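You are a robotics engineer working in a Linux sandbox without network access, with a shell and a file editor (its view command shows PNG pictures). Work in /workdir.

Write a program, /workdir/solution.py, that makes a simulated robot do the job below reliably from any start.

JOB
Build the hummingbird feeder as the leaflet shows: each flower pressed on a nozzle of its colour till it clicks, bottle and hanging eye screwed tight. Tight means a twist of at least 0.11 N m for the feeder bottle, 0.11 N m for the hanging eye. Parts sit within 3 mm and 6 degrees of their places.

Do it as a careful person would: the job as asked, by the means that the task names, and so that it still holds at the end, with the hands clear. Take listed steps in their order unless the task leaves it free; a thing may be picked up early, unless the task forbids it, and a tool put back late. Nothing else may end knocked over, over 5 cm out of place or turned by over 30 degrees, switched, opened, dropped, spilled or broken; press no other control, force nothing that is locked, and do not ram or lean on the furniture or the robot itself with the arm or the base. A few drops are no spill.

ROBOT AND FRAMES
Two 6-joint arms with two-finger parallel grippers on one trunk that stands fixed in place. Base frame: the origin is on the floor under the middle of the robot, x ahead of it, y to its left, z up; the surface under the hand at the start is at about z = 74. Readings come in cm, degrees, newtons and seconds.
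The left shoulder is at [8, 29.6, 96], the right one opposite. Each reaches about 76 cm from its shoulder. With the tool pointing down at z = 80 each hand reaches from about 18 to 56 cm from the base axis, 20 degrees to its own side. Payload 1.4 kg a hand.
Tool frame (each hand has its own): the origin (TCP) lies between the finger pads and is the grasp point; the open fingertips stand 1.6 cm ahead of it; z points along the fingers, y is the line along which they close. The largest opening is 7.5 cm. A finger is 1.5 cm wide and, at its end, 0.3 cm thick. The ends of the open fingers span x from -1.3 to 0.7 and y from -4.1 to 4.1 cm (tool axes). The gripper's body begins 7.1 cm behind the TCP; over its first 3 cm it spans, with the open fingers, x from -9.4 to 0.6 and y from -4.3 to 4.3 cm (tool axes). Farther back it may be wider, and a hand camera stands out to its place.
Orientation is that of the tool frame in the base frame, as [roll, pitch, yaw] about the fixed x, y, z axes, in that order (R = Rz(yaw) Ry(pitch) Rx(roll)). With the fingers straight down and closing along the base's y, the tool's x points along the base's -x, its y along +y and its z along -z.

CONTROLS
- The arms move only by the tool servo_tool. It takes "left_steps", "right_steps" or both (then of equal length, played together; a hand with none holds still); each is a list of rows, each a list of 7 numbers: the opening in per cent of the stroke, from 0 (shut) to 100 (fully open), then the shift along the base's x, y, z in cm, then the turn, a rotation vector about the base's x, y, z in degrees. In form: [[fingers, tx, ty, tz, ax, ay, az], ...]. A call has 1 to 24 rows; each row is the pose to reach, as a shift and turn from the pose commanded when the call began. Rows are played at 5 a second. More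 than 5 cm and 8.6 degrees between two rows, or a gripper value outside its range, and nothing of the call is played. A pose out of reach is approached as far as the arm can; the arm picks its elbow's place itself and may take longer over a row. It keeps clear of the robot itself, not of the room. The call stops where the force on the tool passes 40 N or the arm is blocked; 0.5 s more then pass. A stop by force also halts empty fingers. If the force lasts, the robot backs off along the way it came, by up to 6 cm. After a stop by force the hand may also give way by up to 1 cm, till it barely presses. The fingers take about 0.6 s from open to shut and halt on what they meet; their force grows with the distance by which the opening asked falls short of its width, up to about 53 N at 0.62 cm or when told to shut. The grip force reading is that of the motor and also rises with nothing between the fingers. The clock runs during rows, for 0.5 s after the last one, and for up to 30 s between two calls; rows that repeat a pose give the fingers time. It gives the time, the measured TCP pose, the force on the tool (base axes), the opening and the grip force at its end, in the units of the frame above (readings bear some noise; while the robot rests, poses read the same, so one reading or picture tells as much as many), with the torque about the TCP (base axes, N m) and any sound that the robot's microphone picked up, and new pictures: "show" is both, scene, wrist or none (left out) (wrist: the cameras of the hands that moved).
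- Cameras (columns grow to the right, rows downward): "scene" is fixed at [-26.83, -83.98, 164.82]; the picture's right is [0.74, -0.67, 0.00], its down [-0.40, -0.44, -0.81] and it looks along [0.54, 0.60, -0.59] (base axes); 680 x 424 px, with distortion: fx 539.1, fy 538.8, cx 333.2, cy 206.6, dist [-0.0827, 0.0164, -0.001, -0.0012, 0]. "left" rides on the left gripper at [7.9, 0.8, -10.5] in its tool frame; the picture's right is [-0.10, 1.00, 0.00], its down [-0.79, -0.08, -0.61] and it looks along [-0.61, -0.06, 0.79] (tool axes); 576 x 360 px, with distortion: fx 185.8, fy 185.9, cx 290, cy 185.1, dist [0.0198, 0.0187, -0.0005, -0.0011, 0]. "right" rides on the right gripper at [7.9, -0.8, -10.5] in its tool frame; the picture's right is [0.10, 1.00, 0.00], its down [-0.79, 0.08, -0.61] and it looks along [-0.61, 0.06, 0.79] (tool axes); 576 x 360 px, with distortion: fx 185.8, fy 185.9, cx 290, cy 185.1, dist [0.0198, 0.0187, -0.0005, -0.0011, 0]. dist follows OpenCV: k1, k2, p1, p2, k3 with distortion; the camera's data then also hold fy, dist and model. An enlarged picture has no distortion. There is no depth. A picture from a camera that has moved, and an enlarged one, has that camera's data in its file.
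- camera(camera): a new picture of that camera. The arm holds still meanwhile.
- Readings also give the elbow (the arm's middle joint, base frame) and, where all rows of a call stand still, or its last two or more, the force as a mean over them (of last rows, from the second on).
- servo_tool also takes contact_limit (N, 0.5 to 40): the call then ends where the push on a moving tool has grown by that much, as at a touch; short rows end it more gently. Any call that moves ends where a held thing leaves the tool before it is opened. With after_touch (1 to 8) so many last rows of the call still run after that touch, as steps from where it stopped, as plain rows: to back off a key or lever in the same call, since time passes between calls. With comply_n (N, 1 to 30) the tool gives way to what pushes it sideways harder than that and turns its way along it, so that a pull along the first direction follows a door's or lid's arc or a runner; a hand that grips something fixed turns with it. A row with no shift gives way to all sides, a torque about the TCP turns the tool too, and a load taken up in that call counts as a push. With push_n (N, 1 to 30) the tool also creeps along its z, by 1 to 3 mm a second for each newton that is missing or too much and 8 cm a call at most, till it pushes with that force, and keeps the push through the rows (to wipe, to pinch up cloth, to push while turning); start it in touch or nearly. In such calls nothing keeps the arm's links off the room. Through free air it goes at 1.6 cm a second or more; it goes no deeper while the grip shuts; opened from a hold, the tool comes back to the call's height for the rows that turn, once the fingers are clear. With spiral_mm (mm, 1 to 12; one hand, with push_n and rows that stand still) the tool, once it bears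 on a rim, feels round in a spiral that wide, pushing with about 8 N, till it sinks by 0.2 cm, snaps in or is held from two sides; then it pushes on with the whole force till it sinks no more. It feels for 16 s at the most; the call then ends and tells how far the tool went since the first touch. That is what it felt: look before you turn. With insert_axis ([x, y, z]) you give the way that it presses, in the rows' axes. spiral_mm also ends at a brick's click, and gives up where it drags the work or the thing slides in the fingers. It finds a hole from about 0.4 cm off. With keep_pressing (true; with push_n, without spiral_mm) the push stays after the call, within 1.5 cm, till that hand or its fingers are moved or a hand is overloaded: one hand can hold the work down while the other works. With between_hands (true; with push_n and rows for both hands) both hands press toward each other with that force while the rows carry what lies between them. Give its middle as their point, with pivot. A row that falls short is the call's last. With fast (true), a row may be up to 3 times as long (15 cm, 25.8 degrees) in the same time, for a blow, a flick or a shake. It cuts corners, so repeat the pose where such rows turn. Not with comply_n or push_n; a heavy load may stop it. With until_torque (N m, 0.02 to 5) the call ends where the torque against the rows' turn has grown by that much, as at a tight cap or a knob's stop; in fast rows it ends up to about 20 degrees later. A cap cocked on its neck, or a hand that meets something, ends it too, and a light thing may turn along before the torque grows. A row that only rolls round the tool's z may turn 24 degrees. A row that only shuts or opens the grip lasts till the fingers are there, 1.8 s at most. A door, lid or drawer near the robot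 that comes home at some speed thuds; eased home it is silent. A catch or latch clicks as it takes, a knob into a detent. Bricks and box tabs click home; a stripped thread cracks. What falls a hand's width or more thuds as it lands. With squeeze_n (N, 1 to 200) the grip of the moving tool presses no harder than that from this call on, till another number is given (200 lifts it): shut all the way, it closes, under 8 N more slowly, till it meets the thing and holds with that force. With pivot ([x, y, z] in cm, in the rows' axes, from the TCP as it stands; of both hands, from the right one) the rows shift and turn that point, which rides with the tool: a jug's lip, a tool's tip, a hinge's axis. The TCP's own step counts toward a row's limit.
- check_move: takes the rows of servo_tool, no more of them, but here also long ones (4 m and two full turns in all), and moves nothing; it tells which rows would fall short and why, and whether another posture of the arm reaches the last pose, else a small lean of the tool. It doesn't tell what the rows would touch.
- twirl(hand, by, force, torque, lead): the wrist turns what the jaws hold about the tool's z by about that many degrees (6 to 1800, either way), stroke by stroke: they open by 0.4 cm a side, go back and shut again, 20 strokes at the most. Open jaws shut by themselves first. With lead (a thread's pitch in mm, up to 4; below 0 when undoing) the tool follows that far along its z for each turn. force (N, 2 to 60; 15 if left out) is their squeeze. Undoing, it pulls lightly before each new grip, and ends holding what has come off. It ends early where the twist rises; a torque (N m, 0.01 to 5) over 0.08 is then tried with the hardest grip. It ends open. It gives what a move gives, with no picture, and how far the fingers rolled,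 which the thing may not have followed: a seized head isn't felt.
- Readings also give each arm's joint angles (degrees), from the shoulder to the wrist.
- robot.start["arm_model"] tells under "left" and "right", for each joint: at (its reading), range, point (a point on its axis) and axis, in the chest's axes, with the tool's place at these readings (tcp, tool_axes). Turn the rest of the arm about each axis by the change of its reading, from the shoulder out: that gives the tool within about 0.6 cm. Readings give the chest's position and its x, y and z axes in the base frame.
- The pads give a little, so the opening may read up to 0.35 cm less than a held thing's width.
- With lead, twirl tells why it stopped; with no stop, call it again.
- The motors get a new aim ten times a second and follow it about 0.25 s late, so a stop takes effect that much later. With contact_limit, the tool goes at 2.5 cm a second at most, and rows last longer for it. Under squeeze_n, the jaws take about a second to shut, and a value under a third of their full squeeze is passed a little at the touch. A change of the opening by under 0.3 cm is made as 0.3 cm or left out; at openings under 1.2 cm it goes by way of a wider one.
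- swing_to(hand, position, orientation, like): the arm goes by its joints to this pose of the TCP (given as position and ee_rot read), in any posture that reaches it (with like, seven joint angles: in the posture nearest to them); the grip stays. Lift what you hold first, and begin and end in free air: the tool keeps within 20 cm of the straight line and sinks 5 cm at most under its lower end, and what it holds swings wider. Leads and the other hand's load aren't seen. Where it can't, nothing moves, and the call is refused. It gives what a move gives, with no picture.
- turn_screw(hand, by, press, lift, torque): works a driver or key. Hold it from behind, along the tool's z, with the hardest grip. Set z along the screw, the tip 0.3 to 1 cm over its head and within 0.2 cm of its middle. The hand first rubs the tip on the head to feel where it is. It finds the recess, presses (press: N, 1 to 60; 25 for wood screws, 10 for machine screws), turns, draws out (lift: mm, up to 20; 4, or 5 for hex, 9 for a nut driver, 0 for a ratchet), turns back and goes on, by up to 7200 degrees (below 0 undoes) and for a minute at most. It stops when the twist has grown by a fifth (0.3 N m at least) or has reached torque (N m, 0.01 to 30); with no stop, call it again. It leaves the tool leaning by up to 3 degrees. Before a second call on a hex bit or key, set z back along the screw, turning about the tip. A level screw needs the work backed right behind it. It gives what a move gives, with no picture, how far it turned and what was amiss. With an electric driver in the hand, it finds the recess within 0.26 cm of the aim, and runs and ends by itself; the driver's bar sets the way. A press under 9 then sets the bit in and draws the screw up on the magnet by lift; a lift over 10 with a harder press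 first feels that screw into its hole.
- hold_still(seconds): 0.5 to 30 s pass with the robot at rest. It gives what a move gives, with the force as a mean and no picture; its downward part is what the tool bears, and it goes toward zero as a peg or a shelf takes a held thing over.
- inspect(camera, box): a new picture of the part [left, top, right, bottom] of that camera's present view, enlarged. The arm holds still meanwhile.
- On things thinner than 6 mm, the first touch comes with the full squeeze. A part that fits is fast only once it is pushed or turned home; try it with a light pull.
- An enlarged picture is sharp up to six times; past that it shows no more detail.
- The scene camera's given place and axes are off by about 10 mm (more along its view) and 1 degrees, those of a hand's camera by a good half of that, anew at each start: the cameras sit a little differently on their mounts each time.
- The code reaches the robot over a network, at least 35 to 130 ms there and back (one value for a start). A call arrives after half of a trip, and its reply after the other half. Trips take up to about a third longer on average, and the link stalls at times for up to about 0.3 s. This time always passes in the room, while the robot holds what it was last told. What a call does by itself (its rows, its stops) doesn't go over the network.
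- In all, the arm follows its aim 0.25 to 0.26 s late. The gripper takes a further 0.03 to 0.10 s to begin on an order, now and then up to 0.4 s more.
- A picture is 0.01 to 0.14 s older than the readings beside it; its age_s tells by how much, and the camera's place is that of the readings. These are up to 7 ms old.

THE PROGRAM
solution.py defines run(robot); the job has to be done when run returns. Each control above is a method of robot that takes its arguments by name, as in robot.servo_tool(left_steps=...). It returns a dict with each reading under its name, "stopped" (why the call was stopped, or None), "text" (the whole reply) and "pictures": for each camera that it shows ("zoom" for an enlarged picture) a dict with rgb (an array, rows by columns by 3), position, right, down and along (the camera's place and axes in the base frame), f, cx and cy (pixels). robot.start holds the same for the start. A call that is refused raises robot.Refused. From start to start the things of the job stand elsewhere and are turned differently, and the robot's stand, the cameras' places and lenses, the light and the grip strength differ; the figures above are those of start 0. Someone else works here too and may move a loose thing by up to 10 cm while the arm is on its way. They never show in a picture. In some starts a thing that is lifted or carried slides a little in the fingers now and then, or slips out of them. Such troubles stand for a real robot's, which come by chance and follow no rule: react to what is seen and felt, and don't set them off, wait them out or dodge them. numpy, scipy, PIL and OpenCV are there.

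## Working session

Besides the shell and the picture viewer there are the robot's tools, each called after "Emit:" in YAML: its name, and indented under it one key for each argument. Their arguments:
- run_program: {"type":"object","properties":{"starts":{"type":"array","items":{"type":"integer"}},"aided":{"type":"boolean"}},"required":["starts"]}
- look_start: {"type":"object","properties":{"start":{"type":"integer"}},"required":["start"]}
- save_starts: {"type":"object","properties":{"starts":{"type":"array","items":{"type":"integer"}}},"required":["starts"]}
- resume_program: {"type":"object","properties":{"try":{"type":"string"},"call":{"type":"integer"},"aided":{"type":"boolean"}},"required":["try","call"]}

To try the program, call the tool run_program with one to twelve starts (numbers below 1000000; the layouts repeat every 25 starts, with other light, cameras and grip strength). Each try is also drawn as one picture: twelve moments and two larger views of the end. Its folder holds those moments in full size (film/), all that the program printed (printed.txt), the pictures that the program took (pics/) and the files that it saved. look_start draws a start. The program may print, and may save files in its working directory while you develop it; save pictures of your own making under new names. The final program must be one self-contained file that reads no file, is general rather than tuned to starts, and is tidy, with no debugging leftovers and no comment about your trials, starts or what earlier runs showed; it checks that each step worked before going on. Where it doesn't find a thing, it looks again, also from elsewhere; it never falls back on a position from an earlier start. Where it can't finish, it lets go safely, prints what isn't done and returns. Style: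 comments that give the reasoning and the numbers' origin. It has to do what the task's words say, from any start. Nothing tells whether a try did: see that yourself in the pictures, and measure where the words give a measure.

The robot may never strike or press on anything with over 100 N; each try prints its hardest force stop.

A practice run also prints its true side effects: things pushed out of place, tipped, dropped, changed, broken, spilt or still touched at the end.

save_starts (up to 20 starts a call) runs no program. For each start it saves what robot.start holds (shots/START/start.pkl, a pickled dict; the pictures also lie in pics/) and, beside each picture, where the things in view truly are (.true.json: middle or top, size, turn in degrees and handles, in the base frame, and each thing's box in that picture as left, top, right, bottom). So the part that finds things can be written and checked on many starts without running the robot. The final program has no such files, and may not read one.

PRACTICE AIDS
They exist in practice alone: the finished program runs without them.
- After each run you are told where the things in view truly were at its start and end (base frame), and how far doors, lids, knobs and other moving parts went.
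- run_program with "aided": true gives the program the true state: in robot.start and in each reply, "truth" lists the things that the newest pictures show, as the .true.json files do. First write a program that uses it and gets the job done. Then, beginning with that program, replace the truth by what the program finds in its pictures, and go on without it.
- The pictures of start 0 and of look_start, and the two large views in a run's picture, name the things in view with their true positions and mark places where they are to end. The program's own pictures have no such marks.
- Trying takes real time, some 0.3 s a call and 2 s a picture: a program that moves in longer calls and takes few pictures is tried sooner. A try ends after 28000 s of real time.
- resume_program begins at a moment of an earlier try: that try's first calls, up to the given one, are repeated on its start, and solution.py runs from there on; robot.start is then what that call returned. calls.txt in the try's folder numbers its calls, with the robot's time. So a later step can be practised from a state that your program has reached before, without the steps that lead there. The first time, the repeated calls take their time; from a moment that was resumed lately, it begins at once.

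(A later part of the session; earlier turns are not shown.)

```bash
cd /workdir; cat src/60_bench.py src/65_survey.py
```

```text
# ------------------------------------------------- looking and finding room

# About how many cm the hand moves for a degree of each joint.
JOINT_SWEEP = np.array([.8, .7, .55, .4, .3, .2])
# The leaflet stands at the far side of the table, no nearer than this, and leans back by 1 in 2.
LEAFLET_X = 70
# The room to keep on the way from table, platform, things and leaflet. Over the table it is more
# than the small parts are high, in case one has been moved unseen.
WAY_ROOM = np.array([4.5, 2, 2, 0])


class Bench:
    """The robot at its table: what it believes, how it looks, and how it gets about."""

    def __init__(self, robot):
        self.robot, self.beliefs = robot, Beliefs()
        self.left, self.right = self.arms = [Arm(robot, self.beliefs, side) for side in SIDE]
        self.scene = Camera(self.beliefs, 'scene', None, picture_pose(robot.start['pictures']['scene']), 1.2, 1.0)
        self.lenses = {camera.name: View(robot.start['pictures'][camera.name], camera)
                       for camera in (self.scene, self.left.camera, self.right.camera)}
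        parts = [BASIN, COVER, HOOD, BOTTLE, CUP, EYE] + [YELLOW_FLOWER] * 3 + [WHITE_FLOWER] * 3
        self.things = [Thing(self.beliefs, part) for part in parts]
        self.basin, self.cover, self.hood, self.bottle, self.cup, self.eye, *self.flowers = self.things
        self.dish = Thing(self.beliefs, DISH)
        self.things.append(self.dish)
        self.random = np.random.default_rng(0)

    def other(self, arm):
        return self.right if arm is self.left else self.left

    def family(self, thing):
        """A thing with all that it rests on and all that rests on those."""
        root = [t for t in [thing] + thing.carriers() if isinstance(t, Thing)][-1]
        return [t for t in self.things if t is root or root in t.carriers()]

    def lens(self, camera):
        """The camera's plain view as it would be now, for working out what it would show."""
        view = self.lenses[camera.name]
        view.T = camera.pose()
        return view

    def picture(self, camera, points=None):
        """A new picture, enlarged to the given points if there are any."""
        if points is None:
            return View(self.robot.camera(camera=camera.name)['pictures'][camera.name], camera)
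        lens = self.lens(camera)
        pixels = np.clip(lens.pixels(points), 0, lens.size)
        # Beyond 6 times, or 32 pixels to the cm, there is no more detail than the shapes have.
        least = max(1 / 6, lens.scale(np.mean(points, 0)) / 32)
        half = lens.size / 2 * np.clip(((np.ptp(pixels, axis=0) + 12) / lens.size).max(), least, 1)
        middle = np.clip((pixels.min(0) + pixels.max(0)) / 2, half, lens.size - half)
        box = np.r_[middle - half, middle + half].astype(int).tolist()
        return View(self.robot.inspect(camera=camera.name, box=box)['pictures']['zoom'], camera)

    def bodies(self, camera, without=()):
        """All that may stand before or behind a thing in that camera's pictures."""
        bodies = [(thing.part.solids, thing.pose()) for thing in self.things if thing.known and thing not in without]
        for arm in self.arms:
            bodies += arm.bodies(with_links=arm is not camera.parent)
        return bodies + [([PLATFORM], np.eye(4))]

    def match(self, view, thing, seen=None):
        """Fit a thing's outline in a view, within what is believed of both."""
        view.T = view.camera.pose()
        effect, doubt = self.beliefs.doubt(thing, view.camera, thing.about)
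        # No single picture is trusted beyond 0.2 mm and a sixth of a pixel, or 0.3 % in depth.
        ray = thing.middle - view.place
        doubt[:3, :3] += np.eye(3) * (0.02 + 0.16 / view.scale(thing.middle)) ** 2 + np.outer(ray, ray) * 0.003 ** 2
        doubt[3:, 3:] += np.eye(3) * 0.2 ** 2
        others = self.bodies(view.camera, [thing])
        return effect, Fit(view, thing.part.solids, thing.about, thing.pose(), doubt, others, seen)

    def measure(self, view, thing, least=0.55, seen=None):
        """Learn from a thing's outline in a view; false if it is not there."""
        effect, fit = self.match(view, thing, seen)
        if fit.quality < least or fit.surprise > 4.5:
            return False
        self.beliefs.learn(effect, fit)
        return True

    def measure_all(self, view, things):
        """Measure those things that the view takes in, large ones first; returns those seen."""
        things = [t for t in things if t.known and t.tracked and view.shows(view.pixels(t.middle), -3 * view.scale(t.middle))]
        things.sort(key=lambda t: -t.part.radius * view.scale(t.middle))
        return [thing for thing in things if self.measure(view, thing)]

    def look(self, camera, *things):
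        """Measure things in one picture enlarged to them; true if all were seen."""
        view = self.picture(camera, np.vstack([apply(t.pose(), t.part.skin) for t in things]))
        return all([self.measure(view, thing) for thing in things])

    def find_fingers(self, arm):
        """The camera sits up to a cm off its given place: fit it to the fingers that it sees."""
        hand = Node(self.beliefs, arm, np.eye(4), np.zeros(6))
        seen = 0
        for opening in (FULL_GAP, 2.5):
            arm.grip(opening)
            view = self.picture(arm.camera, apply(arm.pose(), grid([-3, 1.5], [-opening / 2 - 2.5, opening / 2 + 2.5], [-2, 2])))
            effect, doubt = self.beliefs.doubt(hand, arm.camera, hand.about)
            doubt += np.diag([0.02] * 3 + [0.1] * 3) ** 2
            fit = Fit(view, finger_solids(arm.gap), hand.about, arm.pose(), doubt, [([PALM], arm.pose())])
            if fit.quality > 0.55:
                self.beliefs.learn(effect, fit)
                seen += 1
        return seen == 2

    def obstacles(self, arm, ignore=()):
        """(pose inverse, bulk cylinders) of all that this arm and its load must not touch."""
        return [(inverse(t.pose()), t.part.bulk) for t in self.things
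                if t.known and t not in ignore and arm not in t.carriers()]

    def load(self, arm):
        """Points on all that the arm carries, in its tool frame."""
        back = inverse(arm.pose())
        return np.vstack([np.zeros((0, 3))] + [apply(back @ t.pose(), t.part.skin) for t in self.things if arm in t.carriers()])

    def room(self, arm, T, obstacles, points=np.zeros((0, 3))):
        """How far hand, forearm and more points of the tool frame are from the table, the
        platform, the obstacles and the leaflet."""
        elbow, pitch = skeleton(arm.side, joints_for(arm.side, T))[0][1:3]
        radii = np.r_[HAND_BALLS[:, 3], np.full(7, 4.0), np.zeros(len(points))]
        points = np.vstack([apply(T, HAND_BALLS[:, :3]), np.linspace(elbow, pitch, 7), apply(T, points)])
        height = points[:, 2] - TABLE_Z
        plate = np.maximum(PLATFORM.corners.min(0) - points, points - PLATFORM.corners.max(0))
        gaps = np.array([height, length(np.maximum(plate, 0)) - 0.5, LEAFLET_X + 0.5 * height - points[:, 0]])
        return np.insert((gaps - radii).min(1), 2, distance_to(obstacles, points, radii))

    def route(self, arm, T, wanted):
        """Joint readings on a way to T that keeps the `wanted` room, or None.

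        Where the straight way is barred, trees grow from both ends till they meet (RRT-connect).
        """
        obstacles = self.obstacles(arm)
        points = np.vstack([self.load(arm)] + [finger_points(gap) for gap in (arm.gap, arm.opening or arm.gap)])
        start, goal, ends = arm.q, arm.joints(T), [arm.pose(), T]
        rooms = [self.room(arm, end, obstacles, points) for end in ends]

        def free(q):
            # Near either end, the need grows from the room that this end has.
            here = arm.pose(q=q)
            needs = [room - 0.3 + 0.25 * length(here[:3, 3] - end[:3, 3]) for room, end in zip(rooms, ends)]
            return (self.room(arm, here, obstacles, points) >= np.min([wanted, *needs], 0)).all()

        def steps(a, b):
            return np.linspace(a, b, int(2 + length((b - a) * JOINT_SWEEP) / 1.5))[1:]

        def grow(tree, target):
            way = min(tree, key=lambda way: length((way[-1] - target) * JOINT_SWEEP))
            for k, q in enumerate(itertools.takewhile(free, steps(way[-1], target))):
                way = way + [q]
                if k % 3 == 2:
                    tree.append(way)
            return way

        trees, halfway = [[[start]], [[goal]]], forward(arm.side, (start + goal) / 2)
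        arches = [goal] + [joints_for(arm.side, shifted(halfway, rise * UP)) for rise in (3, 6, 10, 15)]
        for k in range(300):
            anywhere = start + self.random.random() * (goal - start) + self.random.normal(size=6) * min(3 + k, 25)
            first = grow(trees[k % 2], np.clip(arches[k] if k < len(arches) else anywhere, JOINT_LOW + 1, JOINT_HIGH - 1))
            second = grow(trees[1 - k % 2], first[-1])
            if np.allclose(first[-1], second[-1]):
                way = (first + second[::-1])[::-1 if k % 2 else 1]
                for _ in range(40 if k else 0):
                    i, j = sorted(self.random.integers(len(way), size=2))
                    cut = list(steps(way[i], way[j]))
                    if len(cut) < j - i and all(map(free, cut)):
                        way[i + 1:j + 1] = cut
                return way[2:-1:2] + [goal] if k else [goal]
        return None

    def travel(self, arm, T):
        way = self.route(arm, T, WAY_ROOM) or self.route(arm, T, WAY_ROOM / 2)
        if way is None:
            raise Trouble(f'there is no free way for the {arm.side} hand')
        arm.follow(way)
        if length(arm.place - T[:3, 3]) > 2:
            raise Trouble(f'the {arm.side} hand did not get where it should')

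    def park(self, arm):
        """Out to the side, clear of the other arm and of the scene camera's view."""
        T = pose([16, 55 * SIDE[arm.side], 99], hand_axes(70 * SIDE[arm.side]))
        if length(arm.place - T[:3, 3]) > 3:
            self.travel(arm, T)

    def take_turn(self, arm):
        """Only one arm at a time works over the table."""
        self.park(self.other(arm))


def distance_to(obstacles, points, radii=0.0):
    least = np.inf
    for back, bulk in obstacles:
        local = apply(back, points)
        out = length(local[:, :2])[:, None] - bulk[:, 0]
        over = np.maximum(bulk[:, 1] - local[:, 2:], local[:, 2:] - bulk[:, 2])
        gaps = np.hypot(np.maximum(out, 0), np.maximum(over, 0)) + np.minimum(np.maximum(out, over), 0)
        least = min(least, (gaps.min(1) - radii).min())
    return least


# ------------------------------------------------------- finding the parts

# Six overlapping patches of the table, each enough for one enlarged picture.
PATCHES = [grid([x - 19, x + 19], [y - 23, y + 23], [TABLE_Z]) for x in (35, 65) for y in (-39, 0, 39)]
# Places from which a hand looks over the table: bearing from the arm's foot (counted outwards),
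# distance, height and tilt. The first three take in all that the arm can reach.
LOOKOUTS = [(-40, 36, 97, 5), (-5, 42, 99, 15), (25, 34, 97, 0),
            (-25, 46, 90, 10), (10, 46, 90, 10), (-60, 42, 97, 0), (0, 26, 95, -10), (-15, 56, 90, 25)]


class Survey(Bench):

    def missing(self):
        return [thing for thing in self.things if not thing.found and thing is not self.dish]

    def search(self, view, wanted):
        """Search the table in a view for things of one kind; returns those that were found."""
        part, found = wanted[0].part, []
        for place in blobs(view, part, apply(wanted[0].rests[-1], part.middle)[2])[:10]:
            # A patch belongs to the thing that was right there, else to one that is missing, else
            # to the nearest one, which someone may have moved by 10 cm.
            claims = {t: length((t.middle - place)[:2]) if t.found else 3.5 for t in wanted if t not in found}
            thing = min(claims, key=claims.get, default=None)
            if thing is None or claims[thing] > 14 or view.scale(place) < (6 if part is EYE else 3.3):
                continue
            family = self.family(thing)
            others = self.bodies(view.camera, family)
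            if cast(others, view.place, unit(place - view.place)[None])[1][0] != GROUND:
                continue
            if distance_to(self.obstacles(None, family), place[None]) < 0.5:
                continue
            riders = [(t.part.solids, inverse(thing.pose()) @ t.pose()) for t in family if t is not thing]
            score, T, rest = max((sighting(view, part, rest, place, others, riders) for rest in thing.rests), key=lambda s: s[0])
            if score > LEAST_SCORE[part]:
                self.adopt(view, thing, T, rest)
                found.append(thing)
        return found

    def adopt(self, view, thing, T, rest):
        """Believe that a thing rests on the table where the view seems to show it at T."""
        upright = abs(rest[2, 2]) > 0.99
        rested = pose(R=rz(heading(T[:3, 0] * rest[0, 0] if upright else T[:3, 2]))) @ rest
        middle = apply(rested, thing.about)
        rested = shifted(rested, view.at_height(view.pixels(apply(T, thing.about)), middle[2]) - middle)
        thing.put(None, rested, on_table(10, 20, upright))
        thing.rests = [rest]
        effect, fit = self.match(view, thing, T)
        if fit.count:
            self.beliefs.learn(effect, fit)

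    def update(self, view):
        """Measure all that a view shows, and search it for what is missing or has been moved."""
        seen = self.measure_all(view, self.things)
        for part in LEAST_SCORE:
            wanted = [t for t in self.things if t.part is part and t.parent is None and t not in seen]
            if wanted:
                view.T = view.camera.pose()
                seen += self.search(view, wanted)
        return seen

    def sweep(self, camera, only_missing=True):
        """Go over the table with a camera: one plain picture, then patch by patch."""
        if camera is not self.scene:
            self.update(self.picture(camera))
        for patch in PATCHES:
            lens = self.lens(camera)
            if (self.missing() or not only_missing) and lens.shows(lens.pixels(patch.mean(0))):
                self.update(self.picture(camera, patch))

    def look_out(self, arm, lookout):
        """Take the hand to a lookout; false if the feeder is in the way there."""
        bearing, distance, z, tilt = lookout
        bearing *= SIDE[arm.side]
        T = pose(arm.foot[:3, 3] * [1, 1, 0] + rz(bearing) @ [distance, 0, z], hand_axes(bearing, tilt))
        if self.room(arm, T, self.obstacles(arm), finger_points(FULL_GAP))[2] < 3:
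            return False
        self.take_turn(arm)
        self.travel(arm, T)
        return True

    def survey(self):
        """Find all parts, and with their help the errors of arms and cameras."""
        for arm in self.arms:
            self.park(arm)
        self.sweep(self.scene, only_missing=False)
        for arm in self.arms[::-1]:
            fingers_seen = False
            for lookout in LOOKOUTS[:3]:
                self.look_out(arm, lookout)
                if not fingers_seen:
                    arm.learn_slack()
                    fingers_seen = self.find_fingers(arm)
                self.update(self.picture(arm.camera))
            if not fingers_seen:
                raise Trouble(f'the {arm.side} camera does not show its fingers')
        self.hunt()

    def hunt(self):
        """Look from more and more places until no part is missing."""
        arms = sorted(self.arms, key=lambda arm: -arm.place[0])
        for lookouts in (LOOKOUTS[:3], LOOKOUTS[3:]):
            for arm in arms:
                for lookout in lookouts:
                    if self.missing() and self.look_out(arm, lookout):
                        self.sweep(arm.camera)
                        self.sweep(self.scene)
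            for thing in self.missing():
                thing.rests = RESTS[thing.part]
        if self.missing():
            raise Trouble(f'the {self.missing()[0].name} is nowhere to be seen')
```

```bash
cd /workdir; cat src/70_handling.py; echo ------; cat dev/harness.py dev/xl.py; cat dev/mk dev/lg dev/ov
```

```text
# ------------------------------------------------------ picking and placing

# The middle of the pads' tips in the tool frame.
PAD_TIP = np.array([-0.15, 0, 1.52])
CARRY_FORCE = 20
TILTS = (0, 10, -10, 20, -20, 30, -30, 38, 44, 48, 52)
# Where an upright part is taken: height on its axis, width there, how far the tips go past.
GRIPS = {BASIN: (4.4, 3.18, 1.3), COVER: (1.3, 4.5, .65), HOOD: (2.85, 2.7, .65), CUP: (1.3, 4.4, .8),
         YELLOW_FLOWER: (1.78, 3.11, .8), WHITE_FLOWER: (1.78, 3.11, .8), BOTTLE: (9.7, 5.6, 1.3), EYE: (2.69, 1.0, .9)}


class Grasp:
    """Fingers `width` apart along `across`, their tips `depth` past `point`, tilted about `across`."""

    def __init__(self, point, across, width, depth, tilt, cost=0.0):
        down = unit(-UP + across * across[2])
        R = rot(-tilt * across) @ np.c_[np.cross(across, down), across, down]
        self.T = pose(point - R @ (PAD_TIP - depth * UP), R)
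        self.point, self.width, self.cost = point, width, cost + angle_between(R[:, 2], -UP)
        self.opening = min(FULL_GAP, width + 1.5)


def grasps(thing, tilts=TILTS):
    """The ways to take a thing as it stands or lies."""
    T, part = thing.pose(), thing.part
    axis = T[:3, 2]
    height, width, depth = GRIPS[part]
    if axis[2] > 0.9:
        # A flower sits firmly with one petal on one pad and two on the other; the eye by its flats.
        step = {72: 36, 180: 180}.get(part.period, 15)
        holds = [(apply(T, height * UP), rz(heading(T[:3, 0]) + a)[:, 0], width, depth, 0) for a in range(0, 360, step)]
    else:
        level = unit(np.cross(UP, axis))
        if part is BOTTLE:
            holds = [(apply(T, 8.5 * UP), rot(axis * lean) @ level, 5.6, .9, 0) for lean in range(-30, 31, 10)]
        else:
            holds = [(apply(T, .55 * UP), level, 2.4, .6, 0)]
        holds += [(point, -across, *rest) for point, across, *rest in holds]
    return [Grasp(point, across, width, depth, tilt, cost) for point, across, width, depth, cost in holds for tilt in tilts]


def backed_off(T, rise):
    """The tool drawn back, half along its fingers and half upwards, until it is `rise` higher."""
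    way = UP - T[:3, 2] * (T[2, 2] < -0.5)
    return shifted(T, way * rise / way[2])


class Handling(Bench):

    def rank(self, arm, options, rise, gap, ignore, load=np.zeros((0, 3)), above=backed_off):
        """The best of (cost, tool pose, anything) options that the arm reaches with room to spare,
        there and `rise` above; as (cost, tool pose, anything), or None."""
        reachable = []
        for cost, T, extra in options:
            if leeway(joints_for(arm.side, T)) > -6:
                spare = min(leeway(arm.joints(U, 1)) for U in (T, above(T, rise)))
                if spare > 2:
                    q = arm.joints(T, 1)
                    reachable.append((cost + 0.04 * abs(q[5]) + 0.05 * abs(q[4]) + 1.5 * max(0, 8 - spare), T, extra))
        others, all_of_them = self.obstacles(arm, ignore), self.obstacles(arm)
        best = None
        for cost, T, extra in sorted(reachable, key=lambda option: option[0]):
            if best is not None and cost >= best[0]:
                break
            # The fingers are meant to come close to the table and to the things in `ignore`.
            body = min(self.room(arm, U, all_of_them, gap, fingers=False) for U in (T, above(T, rise)))
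            tips = distance_to(others, apply(T, np.vstack([finger_points(gap), load])))
            cost += 15 * max(0, 1.2 - body) + 15 * max(0, 0.8 - tips)
            if body > 0.35 and tips > 0.15 and (best is None or cost < best[0]):
                best = cost, T, extra
        return best

    def plan_grasp(self, arm, thing, **limits):
        options = [(g.cost, g.T, g) for g in grasps(thing, **limits)]
        return self.rank(arm, options, self.rise(thing), options[0][2].opening, self.family(thing))

    def family(self, thing):
        """A thing with all that it rests on and all that rests on those."""
        root = [t for t in [thing] + thing.carriers() if isinstance(t, Thing)][-1]
        return [t for t in self.things if t is root or t.known and root in t.carriers()]

    @staticmethod
    def rise(thing):
        """How far above its grasp the hand waits and looks: the tips then clear the thing by a cm."""
        return 4.7 if thing.part is BOTTLE and thing.pose()[2, 2] < 0.9 else 3.2

    def pick(self, arm, thing, force=CARRY_FORCE, **limits):
        self.take_turn(arm)
        rise = self.rise(thing)
        for attempt in range(4):
            plan = self.plan_grasp(arm, thing, **limits)
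            if plan is None:
                raise Trouble(f'no grasp for the {thing.name}')
            grasp = plan[2]
            hover = backed_off(grasp.T, rise)
            change = change_between(arm.pose(), hover)
            if attempt and length(change[:3]) < 1 and length(change[3:]) < 8:
                break
            arm.opening = grasp.opening
            self.travel(arm, hover)
            if not self.look(arm.camera, thing):
                raise Trouble(f'the {thing.name} is not where it was')
        arm.settle(hover, grasp.T[:3, 3] - hover[:3, 3])
        arm.slide(grasp.T)
        arm.grip(0, squeeze_n=force)
        if abs(arm.gap - grasp.width + 0.1) > 0.45:
            raise Trouble(f'the fingers closed to {arm.gap} cm on the {thing.name}')
        # Closing centres the thing between the pads; it may have turned a little about their line.
        held = inverse(arm.pose()) @ thing.pose()
        held[1, 3] -= apply(inverse(arm.pose()), grasp.point)[1]
        thing.put(arm, held, [.15, .08, .15, 1, 2, 3])
        arm.held = thing
        arm.slide(hover, 1.5)
        if not self.look(arm.camera, thing):
            raise Trouble(f'the {thing.name} is not in the hand')

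    def holding_pose(self, thing, T):
        """The tool pose that gives the held thing the pose T."""
        return T @ inverse(thing.local())

    def plan_placing(self, arm, seat, rise, ignore=(), spins=range(0, 360, 10)):
        thing = arm.held
        options = [(0, self.holding_pose(thing, seat @ pose(R=rz(spin))), spin) for spin in spins]
        plan = self.rank(arm, options, rise, arm.gap + 1.2, ignore, self.load(arm), lambda T, rise: shifted(T, rise * UP))
        if plan is None:
            raise Trouble(f'the {thing.name} cannot be brought to its place')
        return plan[2]

    def let_go(self, arm, parent, deviation):
        thing, arm.held = arm.held, None
        thing.put(parent, thing.pose() if parent is None else inverse(parent.pose()) @ thing.pose(), deviation)
        arm.grip(arm.gap + 1.2)
        return thing

    def set_down(self, arm, spot):
        """Stand the held thing upright on the table."""
        thing = arm.held
        seat = pose([*spot, TABLE_Z])
        seat = seat @ pose(R=rz(self.plan_placing(arm, seat, 2)))
        self.travel(arm, self.holding_pose(thing, shifted(seat, 2 * UP)))
        self.look(arm.camera, thing)
        arm.settle(self.holding_pose(thing, shifted(seat, 1.2 * UP)), -UP, 0.3)
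        arm.slide(self.holding_pose(thing, shifted(seat, -0.15 * UP)), 0.5, push=0)
        place = thing.place
        self.let_go(arm, None, np.zeros(6))
        thing.put(None, pose([*place[:2], TABLE_Z], seat[:3, :3]), on_table(0.3, 5))
        arm.slide(backed_off(arm.pose(), self.rise(thing)), 1.5)
        return self.look(arm.camera, thing)
------


# ================= development harness (never part of the final program) =================
import pickle, time, os, traceback
np.set_printoptions(precision=2, suppress=True, linewidth=200)
PARTS={'basin':BASIN,'cover':COVER,'hood':HOOD,'bottle':BOTTLE,'cup':CUP,'eye':EYE,'dish':DISH}
def true_part(t):
    n=t['name'].split()[-1]
    if n=='flower': return WHITE_FLOWER if 'white' in t['name'] else YELLOW_FLOWER
    return PARTS.get(n)
def true_pose(t):
    n=t['name'].split()[-1]
    R=rz(t['yaw']-(90 if n=='eye' else 18 if n=='flower' else 0))@ry(t['tilt'])
    return pose(np.array(t['centre'])-R@[0,0,t['size'][2]/2],R)
class Tap:
    def __init__(s,robot,n=0): s.r,s.start,s.n,s.truth,s.clock,s.last=robot,robot.start,n,robot.start.get('truth'),0,robot.start
    def __getattr__(s,name):
        if name.startswith('__') or name=='r': raise AttributeError(name)
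        if name=='Refused': return s.r.Refused
        f=getattr(s.r,name)
        def call(**kw):
            t=time.time(); r=f(**kw); s.n+=1; STAT[name]=STAT.get(name,np.zeros(2))+[1,time.time()-t]
            if r.get('truth'): s.truth=r['truth']
            s.clock=r.get('clock',s.clock); s.last=r
            extra={k:v for k,v in r.items() if not k.startswith(('left_','right_','chest','clock','pictures','text','truth','stopped','taken')) and 'times; it' not in k and 'joints allow' not in k}
            if name in('twirl','hold_still'):
                h=kw.get('hand','right'); print(f'   [{s.n}]',{k:v for k,v in kw.items() if 'steps' not in k},'z',r[h+'_position'][2],'F',r[h+'_force'],'T',r[h+'_torque'],'gap',r[h+'_finger_gap'],r[h+'_finger_force'])
            if r.get('stopped') or extra: print(f'   [{s.n}] {name}',r.get('stopped'),extra)
            return r
        return call
    def __getstate__(s): return dict(n=s.n)
STAT={}; LAGS=[]; SHOTS=[]; VERBOSE=[True]; TRACE=[True]
def overlay(view,fits,label):
    k=2 if view.focal[0]<300 else 1
    im=cv2.resize(view.raw[...,::-1],None,fx=k,fy=k,interpolation=cv2.INTER_CUBIC)
    for U,ok in fits:
        for u,o in zip(U,ok): cv2.circle(im,(int(((u[0]+.5)*k-.5)*16),int(((u[1]+.5)*k-.5)*16)),14,(0,255,0) if o else (255,0,255),-1,cv2.LINE_AA,4)
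    cv2.putText(im,label,(4,16),0,.55,(0,255,255),1); return im
def install(tap):
    os.makedirs('ov',exist_ok=True)
    v0=View.__init__; f0=Fit.__init__
    def vinit(s,picture,camera):
        v0(s,picture,camera); s.raw=picture['rgb']; s.picture=picture; s.n=tap.n; s.marks=[]
    def finit(s,view,solids,about,expected,doubt,others,seen=None):
        t=time.time(); f0(s,view,solids,about,expected,doubt,others,seen); STAT['fit']=STAT.get('fit',np.zeros(2))+[1,time.time()-t]
        name=next((p.name for p in (*PARTS.values(),YELLOW_FLOWER,WHITE_FLOWER) if p.solids is solids),'fingers')
        SHOTS.append(dict(n=view.n,cam=view.camera.name,C=view.T.copy(),pic=view.picture,name=name,expected=expected,doubt=doubt,T=s.T,quality=s.quality,count=s.count,about=about,others=[(next((p.name for p in (*PARTS.values(),YELLOW_FLOWER,WHITE_FLOWER) if p.solids is b),None) or [(type(k).__name__,k.colour,getattr(k,'corners',None),getattr(k,'profile',None),getattr(k,'T',None)) for k in b],T) for b,T in others]))
        if s.count:
            o=s.outline()
            if len(o):
                U=view.pixels(apply(s.T,o.local)); E,w=o.edges(U,2.); view.marks.append((U,(length(E-U)<s.tolerance*1.3)&(w>.3)))
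                cv2.imwrite(f'ov/{view.n:04d}.jpg',overlay(view,view.marks,f'{view.n} {view.camera.name}'))
        if VERBOSE[0] and s.count: print(f'      fit[{view.n}] {view.camera.name} {name} n{s.count} q{s.quality:.2f} s{s.surprise:.1f} d{s.change} sd{np.sqrt(np.diag(doubt))[:3]} -> {np.sqrt(np.diag(s.covariance))[:3]}')
    s0=Arm.send
    def send(s,poses,**o):
        s0(s,poses,**o); r=tap.last
        if TRACE[0]:
            h=s.side; d=change_between(poses[-1],forward(h,s.q))
            print(f'   [{tap.n}] {h[0]} n{len(poses)} at{s.place} off{d[:3]} F{r[h+"_force"]} T{r[h+"_torque"]} g{s.gap}',o or '',r.get('heard') or '')
    Arm.send=send
    r0=Bench.route
    def route(s,arm,T,w):
        t=time.time(); way=r0(s,arm,T,w); STAT['route']=STAT.get('route',np.zeros(2))+[1,time.time()-t]
        if way is None or len(way)>1: print('   route',w,round(time.time()-t,1),way and (len(way),[forward(arm.side,q)[:3,3].astype(int).tolist() for q in way[::5]]))
        return way
    Bench.route=route
    View.__init__=vinit; Fit.__init__=finit
def seed(job,tap,noise=.7):
    """start from the truth, blurred"""
    rng=np.random.default_rng(0); free=[t for t in job.things if not t.known]
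    for t in tap.truth:
        part=true_part(t)
        if part is None:
            continue
        if any(k.part is part and k.known and length(k.middle-t['centre'])<3.5 for k in job.things): continue
        th=next((k for k in free if k.part is part),None)
        if th: free.remove(th); th.put(None,shifted(true_pose(t),np.r_[rng.normal(size=2)*noise,0]),on_table(1.,6) if part is not EYE else [1,1,.05,2,2,6])
def compare(job,tap):
    for t in tap.truth:
        part=true_part(t); c=[k for k in job.things if k.part is part and k.known]
        if c:
            k=min(c,key=lambda k:length(k.middle-t['centre'])); print('   ',k.name,'true',t['centre'],t['yaw'],t['tilt'],'err',k.middle-apply(true_pose(t),k.about),'axis',round(angle_between(k.pose()[:3,2],true_pose(t)[:3,2]),1))
def show_truth(tap,*names):
    print('   truth:','; '.join(f"{t['name']} {t['centre']} y{t['yaw']} t{t['tilt']}" for t in tap.truth or [] if any(n in t['name'] for n in names)))
def snap(job,tap,label,camera=None,points=None):
    v=job.picture(camera or job.scene,points); cv2.imwrite(f'ov/{v.n:04d}.jpg',overlay(v,[],f'{v.n} {label}')); return v
def freeze(job):
    for v in job.lenses.values(): v.rgb=v.tints=v.raw=None
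    for a in job.arms: a.reply={k:v for k,v in a.reply.items() if k!='pictures'}
def state_of(job):
    def ref(o): return None if o is None else ('arm',o.side) if isinstance(o,Arm) else ('thing',job.things.index(o))
    def plain(o): return {k:v for k,v in vars(o).items() if k in('q','opening','slack','bias','way','command','aim','gap','T','own','rests')}
    return dict(x=job.beliefs.x,P=job.beliefs.P,scene=job.scene.T,extra={k:v for k,v in vars(job).items() if isinstance(v,(int,float,bool,str,np.ndarray))},
        arms=[(plain(a),a.camera.T,ref(a.held)) for a in job.arms],things=[(plain(t),ref(t.parent),{k:v for k,v in vars(t).items() if isinstance(v,(int,float,bool))}) for t in job.things])
def restore(job,S):
    def deref(r): return None if r is None else getattr(job,r[1]) if r[0]=='arm' else job.things[r[1]]
    job.beliefs.x,job.beliefs.P,job.scene.T=S['x'],S['P'],S['scene']
    if len(S['things'])==12: job.dish.own=job.beliefs.add(np.zeros(6))
    pass; vars(job).update(S['extra'])
    for a,(d,T,h) in zip(job.arms,S['arms']): vars(a).update(d); a.aim=d.get('aim',a.q); a.camera.T=T; a.held=deref(h)
    for t,(d,p,e) in zip(job.things,S['things']): vars(t).update(d); vars(t).update(e); t.parent=deref(p); t.T=np.eye(4) if t.T is None else t.T
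def checkpoint(job,tap,name):
    S=state_of(job); S['n']=tap.n; S['pictures']=job.first_pictures
    pickle.dump(S,open(f'cp_{name}.pkl','wb')); print(f'CHECKPOINT {name} call {tap.n} clock {tap.clock}')
def begin(robot,cls,resume=None):
    tap=Tap(robot); install(tap)
    if resume:
        S=pickle.load(open(resume,'rb')); tap.start=dict(robot.start); tap.start['pictures']=S['pictures']; tap.n=S['n']
        for side in SIDE:
            for k,v in (('_torque',[0,0,0]),('_ee_rot',[180,0,180]),('_position',[30,20*SIDE[side],96]),('_finger_gap',7.5)): tap.start.setdefault(side+k,v)
    job=cls(tap); job.first_pictures=tap.start['pictures']
    if resume: restore(job,S)
    return job,tap
def run(robot):
    import sys
    t=time.time(); out=sys.stdout; sys.stdout=open('log.txt','w',buffering=1); err=''
    try: experiment(robot)
    except Exception: err=traceback.format_exc()[-900:]; print(err)
    print('stat',{k:v.round().tolist() for k,v in STAT.items()},'real',round(time.time()-t))
    pickle.dump([k for k in SHOTS if k['count']],open('shots.pkl','wb'))
    pickle.dump(LAGS,open('lags.pkl','wb'))
    sys.stdout=out; print(err or ''.join(open('log.txt').readlines()[-2:]))
def align(job,arm,host,seat,entry,ignore,spins=range(0,360,10)):
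    thing=arm.held
    spin=job.plan_placing(arm,host.pose()@seat@pose(entry*UP),.8,ignore,spins)
    at=lambda h: job.holding_pose(thing,host.pose()@shifted(seat,h*UP)@pose(R=rz(spin)))
    job.travel(arm,at(entry+1.5)); print('q',arm.q,'tilt',angle_between(arm.pose()[:3,2],-UP))
    job.measure_all(job.picture(arm.camera),job.family(host)+[thing])
    arm.settle(at(entry+.6),-UP)
    job.measure_all(job.picture(arm.camera),job.family(host)+[thing])
    rel=lambda: apply(inverse(host.pose()@seat),thing.place)
    print('rel',rel(),'tilt',angle_between(thing.pose()[:3,2],UP))
    if length(rel()[:2])>.1: arm.settle(at(entry+.6),-UP,.08); print('rel',rel())
    return at,rel
def erecting(job,arm,thing,most):
    axis=thing.pose()[:3,2]
    options=[(.3*g.cost+angle_between(g.T[:3,2],-axis),g.T,g) for g in grasps(thing,TILTS+(-38,-44)) if angle_between(g.T[:3,2],-axis)<most]
    return job.rank(arm,options,job.rise(thing),options[0][2].opening,job.family(thing))
#!/bin/bash
cd /workdir; cat src/*.py dev/harness.py dev/xl.py dev/$1 > solution.py; python3 -m pyflakes solution.py 2>/dev/null | grep -v "redefinition" ; python3 -c "import ast;ast.parse(open('solution.py').read())"
#!/bin/bash
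# lg RUN [grep -v pattern]
cut -c1-${3:-200} /workdir/runs/$1*/log.txt | grep -v "${2:-^$}"
#!/usr/bin/env python3
# ov RUN cols width call numbers or ranges...
import sys,glob,cv2,os
sys.path.insert(0,'/workdir/dev')
from mont import mont
run=sorted(glob.glob(f'/workdir/runs/{sys.argv[1]}*'))[-1];cols,w=int(sys.argv[2]),int(sys.argv[3]);ims=[]
fs=sorted(glob.glob(run+'/ov/*.jpg'))
for a in sys.argv[4:]:
    lo,hi=map(int,(a+'-'+a).split('-')[:2])
    for f in fs:
        if lo<=int(os.path.basename(f)[:4])<=hi:
            im=cv2.imread(f);ims.append(cv2.resize(im,(w,int(w*.625)),interpolation=cv2.INTER_AREA))
print(len(ims),[os.path.basename(f)[:4] for f in fs][-60:] if not ims else '');mont(ims,cols,'/workdir/pics/a.png')
```

```bash
cd /workdir; for f in x2 x3 x4 x5 x6 x7 x8 x9 x10 s8 s10 off rec core; do echo "### $f"; cat dev/$f.py; done
```

```text
### x2
def align(job,arm,host,seat,entry,ignore):
    thing=arm.held
    spin=job.plan_placing(arm,host.pose()@seat,entry+.8,ignore)
    at=lambda h: job.holding_pose(thing,host.pose()@shifted(seat,h*UP)@pose(R=rz(spin)))
    job.travel(arm,at(entry+1.5))
    job.measure_all(job.picture(arm.camera),job.family(host)+[thing])
    arm.settle(at(entry+.6),-UP)
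    job.measure_all(job.picture(arm.camera),job.family(host)+[thing])
    rel=lambda: apply(inverse(host.pose()@seat),thing.place)
    print('rel',rel(),'tilt',angle_between(thing.pose()[:3,2],UP))
    if length(rel()[:2])>.1: arm.settle(at(entry+.6),-UP,.08); print('rel',rel())
    return at,rel
def experiment(robot):
    job,tap=begin(robot,Handling,'/workdir/runs/009_start10/cp_cal.pkl')
    job.pick(job.right,job.basin); print('down',job.set_down(job.right,[30,-4])); show_truth(tap,'basin')
    arm=job.left
    job.pick(arm,job.cover); show_truth(tap,'cover')
    at,rel=align(job,arm,job.basin,pose(2.6*UP),2.85,[job.basin]); show_truth(tap,'cover','basin')
    arm.slide(at(-.6),.25,contact_limit=6); print('rel',rel())
    snap(job,tap,'on',arm.camera); show_truth(tap,'cover','basin')
    job.let_go(arm,job.basin,[.2,.2,.2,1,1,3]); arm.slide(backed_off(arm.pose(),4))
    job.measure_all(job.picture(arm.camera),[job.basin,job.cover]); show_truth(tap,'cover','basin'); print(job.cover.local())
    checkpoint(job,tap,'cover')
### x3
def experiment(robot):
    job,tap=begin(robot,Handling,'/workdir/runs/010_start10/cp_cover.pkl')
    arm=job.left; job.cover.put(job.basin,pose([0,0,2.6],job.cover.local()[:3,:3]),[.15,.15,.05,.3,.3,2]); job.basin.unsettle(on_table(.3,0))
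    fl=sorted([f for f in job.flowers if f.part is WHITE_FLOWER],key=lambda f:arm.distance(f.place))
    ks=sorted((1,3,5),key=lambda k:arm.distance(apply(job.cover.pose(),nozzle_place(k))))
    for i,(f,k) in enumerate(zip(fl[:2],ks)):
        job.pick(arm,f); show_truth(tap,'white')
        at,rel=align(job,arm,job.cover,pose(nozzle_place(k)),.9,[job.cover,job.basin])
        job.look(arm.camera,f); print('rel',rel()); show_truth(tap,'cover','white')
        arm.slide(at(-.3),.15,contact_limit=4); print('rel',rel())
        snap(job,tap,'on',arm.camera,apply(f.pose(),f.part.skin*1.6)); show_truth(tap,'cover','white')
        if i==0:
            for n in (8,15,22,30):
                r=push(arm,n); print('rel',rel()); snap(job,tap,f'push{n}',arm.camera,apply(f.pose(),f.part.skin*1.6)); show_truth(tap,'cover','white')
                if 'click' in r['text']: print(r['text']); break
            job.let_go(arm,job.cover,[.2,.2,.2,1,1,3]); arm.slide(backed_off(arm.pose(),3))
        else:
            job.let_go(arm,job.cover,[.2,.2,.2,1,1,3]); arm.slide(backed_off(arm.pose(),2))
            job.basin.unsettle(on_table(.3,0)); job.measure_all(job.picture(arm.camera),job.family(f)); show_truth(tap,'cover','white')
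            arm.grip(0); R=arm.pose()[:3,:3]; top=lambda h: pose(apply(f.pose(),(2+h)*UP)-R@PAD_TIP,R)
            arm.settle(top(.6),-UP); arm.slide(top(-2.5),.15); print(arm.reply['text'],apply(inverse(f.pose()),apply(arm.pose(),PAD_TIP)))
            snap(job,tap,'pressed',arm.camera); show_truth(tap,'cover','white')
            arm.slide(top(3))
        job.basin.unsettle(on_table(.3,0)); job.measure_all(job.picture(arm.camera),job.family(f)); show_truth(tap,'cover','white','basin'); print(f.local()[:3,3]-nozzle_place(k))
    checkpoint(job,tap,'flower')
### x4
def experiment(robot):
    r=robot.start; print(r['text'][:1500])
    def go(rows,**kw):
        r=robot.servo_tool(left_steps=rows,**kw); print(kw,rows[-1],r['left_position'],r['left_force'],r['left_finger_gap']); return r
    print(robot.hold_still(seconds=1)['text'][:400])
    go([[0,0,0,0,0,0,0]]*3)
    go([[56,0,0,0,0,0,0]]*3)
    for k in range(4): go([[56,0,0,1,0,0,0]]*2)
### x5
def experiment(robot):
    job,tap=begin(robot,Handling,'/workdir/runs/010_start10/cp_cover.pkl')
    job.cover.put(job.basin,pose([0,0,2.6],job.cover.local()[:3,:3]),[.15,.15,.05,.3,.3,2]); job.basin.unsettle(on_table(.3,0))
    arm=job.right; b=job.bottle; plain=job.plan_grasp
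    job.plan_grasp=lambda arm,thing: erecting(job,arm,thing,75)
    job.pick(arm,b,30); show_truth(tap,'bottle'); print('in hand',angle_between(arm.pose()[:3,2],-b.pose()[:3,2]))
    print('down',job.set_down(arm,[42,-38])); show_truth(tap,'bottle'); snap(job,tap,'scene')
    job.plan_grasp=plain; GRIPS[BOTTLE]=(9.9,5.6,1.2); job.rise=lambda t:3.6
    job.pick(arm,b,30,tilts=(0,)); show_truth(tap,'bottle')
    at,rel=align(job,arm,job.basin,pose(4.35*UP),1.1,[job.cover,job.basin]); show_truth(tap,'bottle','basin')
    for h in (.6,0,-1):
        arm.slide(at(h),.2,True); print('rel',rel()); snap(job,tap,'on',job.scene,apply(b.pose(),b.part.skin*1.2)); show_truth(tap,'bottle','basin')
    snap(job,tap,'on',arm.camera); checkpoint(job,tap,'on')
### x6
def experiment(robot):
    job,tap=begin(robot,Handling,'/workdir/runs/014_start10/cp_on.pkl')
    arm=job.right; b=job.bottle; TRACE[0]=False; VERBOSE[0]=False
    def tr(label=''):
        r=arm.reply; job.picture(job.scene,apply(job.basin.pose(),np.r_[BASIN.skin,[[0,0,20]]])); t={k['name'].split()[-1]:k for k in tap.truth}
        print(tap.n,label,f"q{arm.q[5]:.0f} z{arm.place[2]:.2f} F{r['right_force']} Tz{r['right_torque'][2]} basin{t['basin']['centre']} y{t['basin']['yaw']} t{t['basin']['tilt']} bot z{t['bottle']['centre'][2]} rel{(t['basin']['yaw']-t['bottle']['yaw'])%360}",r.get('heard') or '')
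    def arc(T,until,step):
        path=[]
        while True:
            U=pose(T[:3,3],rz(step*(len(path)+1))@T[:3,:3]); q=arm.joints(U)
            if (q[5]-until)*step>0: return path
            path.append(q)
    T=arm.pose(); T[:3,:3]=turn_onto(T[:3,2],-UP)@T[:3,:3]
    for k,push in enumerate((8,8,8,8,8,8,12,20)):
        arm.slide(T,1,push); tr(f'push{push}')
        path=arc(T,-108,-7); n=100 if k<3 else 8
        for i in range(0,len(path),n): arm.follow(path[i:i+n],3,push); tr()
        T=arm.pose(q=arm.aim); T[:3,3]=arm.place; arm.slide(T,1,0); arm.grip(7.3)
        arm.follow(arc(T,108,18),fast=True)
        job.basin.unsettle(on_table(.4,0)); job.cover.unsettle([0,0,0,0,0,20]); job.measure_all(job.picture(arm.camera),[job.basin,job.cover])
        T=arm.pose(); T[:3,:3]=turn_onto(T[:3,2],-UP)@T[:3,:3]; print('off',job.basin.place-T[:3,3],'cover yaw',heading(job.cover.pose()[:3,0]))
        T[:2,3]=job.basin.place[:2]; T[2,3]=89.7-.23*k if k<5 else 88.7; arm.settle(T,-UP,.2)
        arm.grip(0,squeeze_n=40); T[:3,3]=arm.place
        if k==5: checkpoint(job,tap,'turned')
### x7
def experiment(robot):
    job,tap=begin(robot,Handling,'/workdir/runs/018_start10/cp_turned.pkl')
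    arm=job.right; b=job.bottle; arm.held=None; arm.grip(7.3); b.put(job.basin,pose(4.4*UP),[.03,.03,.05,.2,.2,0]); arm.slide(shifted(arm.pose(),8.5*UP),3)
    job.cover.put(job.basin,pose(2.62*UP,job.basin.pose()[:3,:3].T@rz(116)),[.1,.1,.03,.2,.2,5]); job.basin.unsettle(on_table(.3,0))
    tower=lambda: snap(job,tap,'tower',job.scene,apply(job.basin.pose(),grid([-6,6],[-6,6],[12,26])))
    for thing,z,entry in ((job.hood,10.3,4.5),(job.cup,13.7,2.9)):
        job.pick(arm,thing); show_truth(tap,thing.name)
        at,rel=align(job,arm,b,pose(z*UP),entry+(1.8 if thing is job.hood else 0),[b]); tower(); show_truth(tap,thing.name,'bottle')
        for h in (entry-.7,-.4):
            arm.slide(at(h),.5,0); print('rel',rel())
            if rel()[2]>h+.45 and h>0: raise Trouble('missed')
        job.let_go(arm,b,[.05,.05,.3,1,1,0]); arm.slide(backed_off(arm.pose(),4),2); job.basin.unsettle(on_table(.3,0))
        job.measure_all(job.picture(arm.camera),job.family(b)); print(thing.local()[:3,3]); show_truth(tap,thing.name,'bottle')
    checkpoint(job,tap,'cup')
    e=job.eye; job.plan_grasp=lambda arm,thing: erecting(job,arm,thing,90)
    job.pick(arm,e,30); show_truth(tap,'eye'); print('in hand',angle_between(arm.pose()[:3,2],-e.pose()[:3,2])); checkpoint(job,tap,'eye')
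    at,rel=align(job,arm,b,pose(16.6*UP),0,[b]); tower(); show_truth(tap,'eye','bottle')
    arm.slide(at(-.5),.25,0); print('rel',rel()); tower(); show_truth(tap,'eye','bottle'); checkpoint(job,tap,'eyeon')
    job.let_go(arm,b,[.05,.05,.3,1,1,3]); tower(); show_truth(tap,'eye','bottle')
### x8
def experiment(robot):
    job,tap=begin(robot,Handling,'/workdir/runs/022_start10/cp_eye.pkl')
    arm=job.right; b=job.bottle; e=job.eye
    tower=lambda: snap(job,tap,'tower',job.scene,apply(job.basin.pose(),grid([-4,4],[-4,4],[17,26])))
    at,rel=align(job,arm,b,pose(16.6*UP),0,[b,job.cup]); tower(); show_truth(tap,'eye','bottle')
    arm.slide(at(-.5),.25,0); print('rel',rel()); tower(); show_truth(tap,'eye','bottle'); checkpoint(job,tap,'eyeon')
    job.let_go(arm,b,[.05,.05,.3,1,1,3]); tower(); show_truth(tap,'eye','bottle')
    arm.slide(backed_off(arm.pose(),3),1.5); tower(); show_truth(tap,'eye','bottle'); checkpoint(job,tap,'eyefree')
### x9
def experiment(robot):
    job,tap=begin(robot,Handling,'/workdir/runs/023_start10/cp_eyefree.pkl')
    arm=job.right; b=job.bottle; e=job.eye; TRACE[0]=False
    def tr(label=''):
        r=arm.reply; snap(job,tap,label,job.scene,apply(job.basin.pose(),np.r_[BASIN.skin,[[0,0,25]]])); t={k['name'].split()[-1]:k for k in tap.truth}; t.setdefault('eye',dict(centre=[0]*3,yaw=0))
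        print(tap.n,label,f"q{arm.q[5]:.0f} z{arm.place[2]:.2f} g{arm.gap} F{r['right_force']} Tz{r['right_torque'][2]} basin{t['basin']['centre']} y{t['basin']['yaw']} t{t['basin']['tilt']} eye z{t['eye']['centre'][2]} rel{(t['bottle']['yaw']-t['eye']['yaw'])%360} bot{(t['basin']['yaw']-t['bottle']['yaw'])%360}",r.get('heard') or '')
    def arc(T,until,step):
        path=[]
        while True:
            U=pose(T[:3,3],rz(step*(len(path)+1))@T[:3,:3]); q=arm.joints(U)
            if (q[5]-until)*step>0: return path
            path.append(q)
    e.put(b,pose(16.6*UP,rz(heading(e.local()[:3,0]))),[.03,.03,.05,.3,.3,3])
    def plan():
        gs=[g for g in grasps(e,(0,)) if arm.joints(g.T)[5]<110]; return max(gs,key=lambda g:arm.joints(g.T)[5])
    for k,push in enumerate((8,8,8,8,8,8,20)):
        arm.opening=3.6
        if k==0:
            job.travel(arm,shifted(plan().T,2.8*UP)); print(arm.q)
        job.basin.unsettle(on_table(.4,0)); e.unsettle([0,0,.1,0,0,5]); job.measure_all(job.picture(arm.camera),job.family(e)); job.look(arm.camera,e); VERBOSE[0]=False
        T=plan().T; print('off',T[:3,3]-arm.place,rotvec(T[:3,:3]@arm.pose()[:3,:3].T))
        arm.settle(shifted(T,.3*UP),-UP,.15); arm.slide(T)
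        arm.grip(0,squeeze_n=40); T=pose(arm.place,T[:3,:3]); rel=inverse(arm.pose())@e.pose()
        arm.slide(T,1,push); tr(f'push{push}')
        path=arc(T,-108,-7); n=100 if k<2 else 9
        for i in range(0,len(path),n): arm.follow(path[i:i+n],3,push); tr()
        T=arm.pose(q=arm.aim); T[:3,3]=arm.place; arm.slide(T,1,0)
        L=inverse(b.pose())@arm.pose()@rel; e.put(b,pose(L[2,3]*UP,rz(heading(L[:3,0]))),[.03,.03,.1,.3,.3,5]); arm.grip(3.8)
        goal=arm.joints(plan().T)[5]; arm.follow(arc(T,goal,18),fast=True)
### x10
def experiment(robot):
    job,tap=begin(robot,Bench); REC=[]; TRUTH=[]; TRACE[0]=False
    def rec(label,camera,points=None):
        v=job.picture(camera,points); TRUTH.append(tap.truth)
        REC.append(dict(label=label,cam=camera.name,pic=v.picture,q=[a.q for a in job.arms],gap=[a.gap for a in job.arms]))
    PATCH=[grid([x-19,x+19],[y-23,y+23],[74]) for x in (35,65) for y in (-39,0,39)]
    for arm in job.arms: job.park(arm)
    rec('scene',job.scene)
    for i,p in enumerate(PATCH): rec(f'patch{i}',job.scene,p)
    for arm in job.arms:
        s=SIDE[arm.side]; job.take_turn(arm)
        def view_pose(bearing,r,z,tilt,roll=0): return pose(np.r_[arm.foot[:2,3],0]+rz(bearing)@[r,0,z],hand_axes(bearing,tilt)@rz(roll))
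        job.travel(arm,view_pose(25*s,34,97,0)); arm.learn_slack(); print(arm.slack,arm.bias)
        print('fingers',job.find_fingers(arm),job.beliefs.x[arm.camera.own])
        for i,(b,r,z,tilt) in enumerate(((25*s,34,97,0),(-5*s,42,99,15),(-40*s,36,97,5),(-25*s,46,90,10))):
            if i: job.travel(arm,view_pose(b,r,z,tilt))
            rec(f'{arm.side}{i}',arm.camera)
            if i==1:
                for y in (-20,20): rec(f'{arm.side}z',arm.camera,grid([55,80],[30*s+y-22,30*s+y+22],[74]))
        rec('scene2',job.scene)
    pickle.dump((REC,TRUTH),open('rec.pkl','wb')); checkpoint(job,tap,'cal')
### s8
from rec import *
for s in map(int,sys.argv[1:]):
    d,REC,TR=load(s); job=offline(d+'/cp_cal.pkl',Survey); t0=time.time(); R={r['label']:r for r in REC}; log=[]
    for lab in [f'patch{i}' for i in range(6)]+['right2','right1','right0','right3','left2','left1','left0','left3']:
        r=R[lab]
        for a,q,g in zip(job.arms,r['q'],r['gap']):
            a.read({a.side+'_position':forward(a.side,q)[:3,3],a.side+'_ee_rot':Rotation.from_matrix(forward(a.side,q)[:3,:3]).as_euler('xyz',degrees=True),a.side+'_finger_gap':g,a.side+'_torque':[0,0,0]})
        cam={'scene':job.scene,'left':job.left.camera,'right':job.right.camera}[r['cam']]
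        n=len(job.update(View(r['pic'],cam))); log.append(f'{n}/{len(job.missing())}')
    errs=[]
    for t in TR:
        c=[k for k in job.things if k.part is true_part(t) and k.known]
        if c:
            k=min(c,key=lambda k:length(k.middle-t['centre'])); e=length(k.middle-apply(true_pose(t),k.about)); a=angle_between(k.pose()[:3,2],true_pose(t)[:3,2])
            errs.append((round(e,1),k.name,round(a)))
    print(s,round(time.time()-t0),' '.join(log),[t.name for t in job.things if not t.known],sorted(errs)[-2:],'median',sorted(errs)[6][0],'ang',max(e[2] for e in errs),[k.middle-apply(true_pose(t),k.about) for t in TR for k in (job.basin,job.hood) if k.part is true_part(t)],np.sqrt(np.diag(job.beliefs.P)[job.basin.own[:2]]),flush=True)
### s10
from rec import *
X=[]
for s in map(int,sys.argv[2:]):
    d,REC,TR=load(s); job=offline(d+'/cp_cal.pkl',Survey); R={r['label']:r for r in REC}
    for t in TR:
        part=true_part(t); th=next((k for k in job.things if k.part is part and not k.found),None)
        if th: th.put(None,true_pose(t),[.04,.04,.03,.3,.3,1])
    for lab in [f'patch{i}' for i in range(6)]+['right2','right1','right0','right3','left2','left1','left0','left3']:
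        r=R[lab]
        for a,q,g in zip(job.arms,r['q'],r['gap']):
            a.read({a.side+'_position':forward(a.side,q)[:3,3],a.side+'_ee_rot':Rotation.from_matrix(forward(a.side,q)[:3,:3]).as_euler('xyz',degrees=True),a.side+'_finger_gap':g,a.side+'_torque':[0,0,0]})
        cam={'scene':job.scene,'left':job.left.camera,'right':job.right.camera}[r['cam']]
        job.measure_all(View(r['pic'],cam),job.things)
    x=job.beliefs.x; X.append(np.r_[x[job.left.own][:22],x[job.right.own][:22],x[job.scene.own],x[job.left.camera.own],x[job.right.camera.own]])
pickle.dump(X,open(f'x{sys.argv[1]}.pkl','wb'))
### off
from core import *
exec(open('/workdir/dev/harness.py').read()); exec(open('/workdir/dev/xl.py').read())
def offline(cp,cls):
    S=pickle.load(open(cp,'rb')); st=dict(pictures=S['pictures'])
    for side in SIDE: st.update({side+'_torque':[0,0,0],side+'_ee_rot':[180,0,180],side+'_position':[30,20*SIDE[side],96],side+'_finger_gap':7.5})
    job=cls(type('R',(),dict(start=st))); restore(job,S); return job
### rec
from off import *
def load(s):
    d=glob.glob(f'/workdir/runs/025_start{s}')[0]; REC,TR=pickle.load(open(d+'/rec.pkl','rb')); T=[]
    for tr in TR:
        for t in tr or []:
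            if not any(k['name']==t['name'] and length(np.subtract(k['centre'],t['centre']))<1 for k in T): T.append(t)
    return d,REC,T
### core
import glob,pickle,sys,time
exec(''.join(open(f).read() for f in sorted(glob.glob('/workdir/src/*.py'))))
np.set_printoptions(precision=2,suppress=True,linewidth=200)
from mont import mont
ALL={p.name:p for p in (BASIN,COVER,HOOD,BOTTLE,CUP,EYE,YELLOW_FLOWER,WHITE_FLOWER)}
class Fixed:
    def __init__(s,T,name='x'): s.T,s.name=T,name
    def pose(s,x=None): return s.T
def view_of(pic,T=None):
    v=View(pic,Fixed(picture_pose(pic) if T is None else T)); v.raw=pic['rgb']; return v
def others_of(sh):
    return [(ALL[b].solids if isinstance(b,str) else [Block(c,co) if k=='Block' else Lathe(c,pr,T2) for k,c,co,pr,T2 in b],T) for b,T in sh['others']]
def crop(view,fit,size=330,label='',span=None):
    c=apply(fit.T,fit.about); o=fit.outline(); U=view.pixels(apply(fit.T,o.local)); u=view.pixels(c)
    if len(o): u=(U.min(0)+U.max(0))/2; span=span or np.ptp(U,axis=0).max()*1.15+8
    k=size/(span or 60); M=np.array([[k,0,size/2-k*u[0]],[0,k,size/2-k*u[1]]]); im=cv2.warpAffine(view.raw[...,::-1],M,(size,size),flags=cv2.INTER_CUBIC)
    if len(o):
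        E,w=o.edges(U,2.)
        for p,ok in zip(U@M[:,:2].T+M[:,2],(length(E-U)<fit.tolerance*1.3)&(w>.3)): cv2.circle(im,(int(p[0]*16),int(p[1]*16)),16,(0,255,0) if ok else (255,0,255),-1,cv2.LINE_AA,4)
    cv2.putText(im,label,(4,14),0,.45,(0,255,255),1); return im
```

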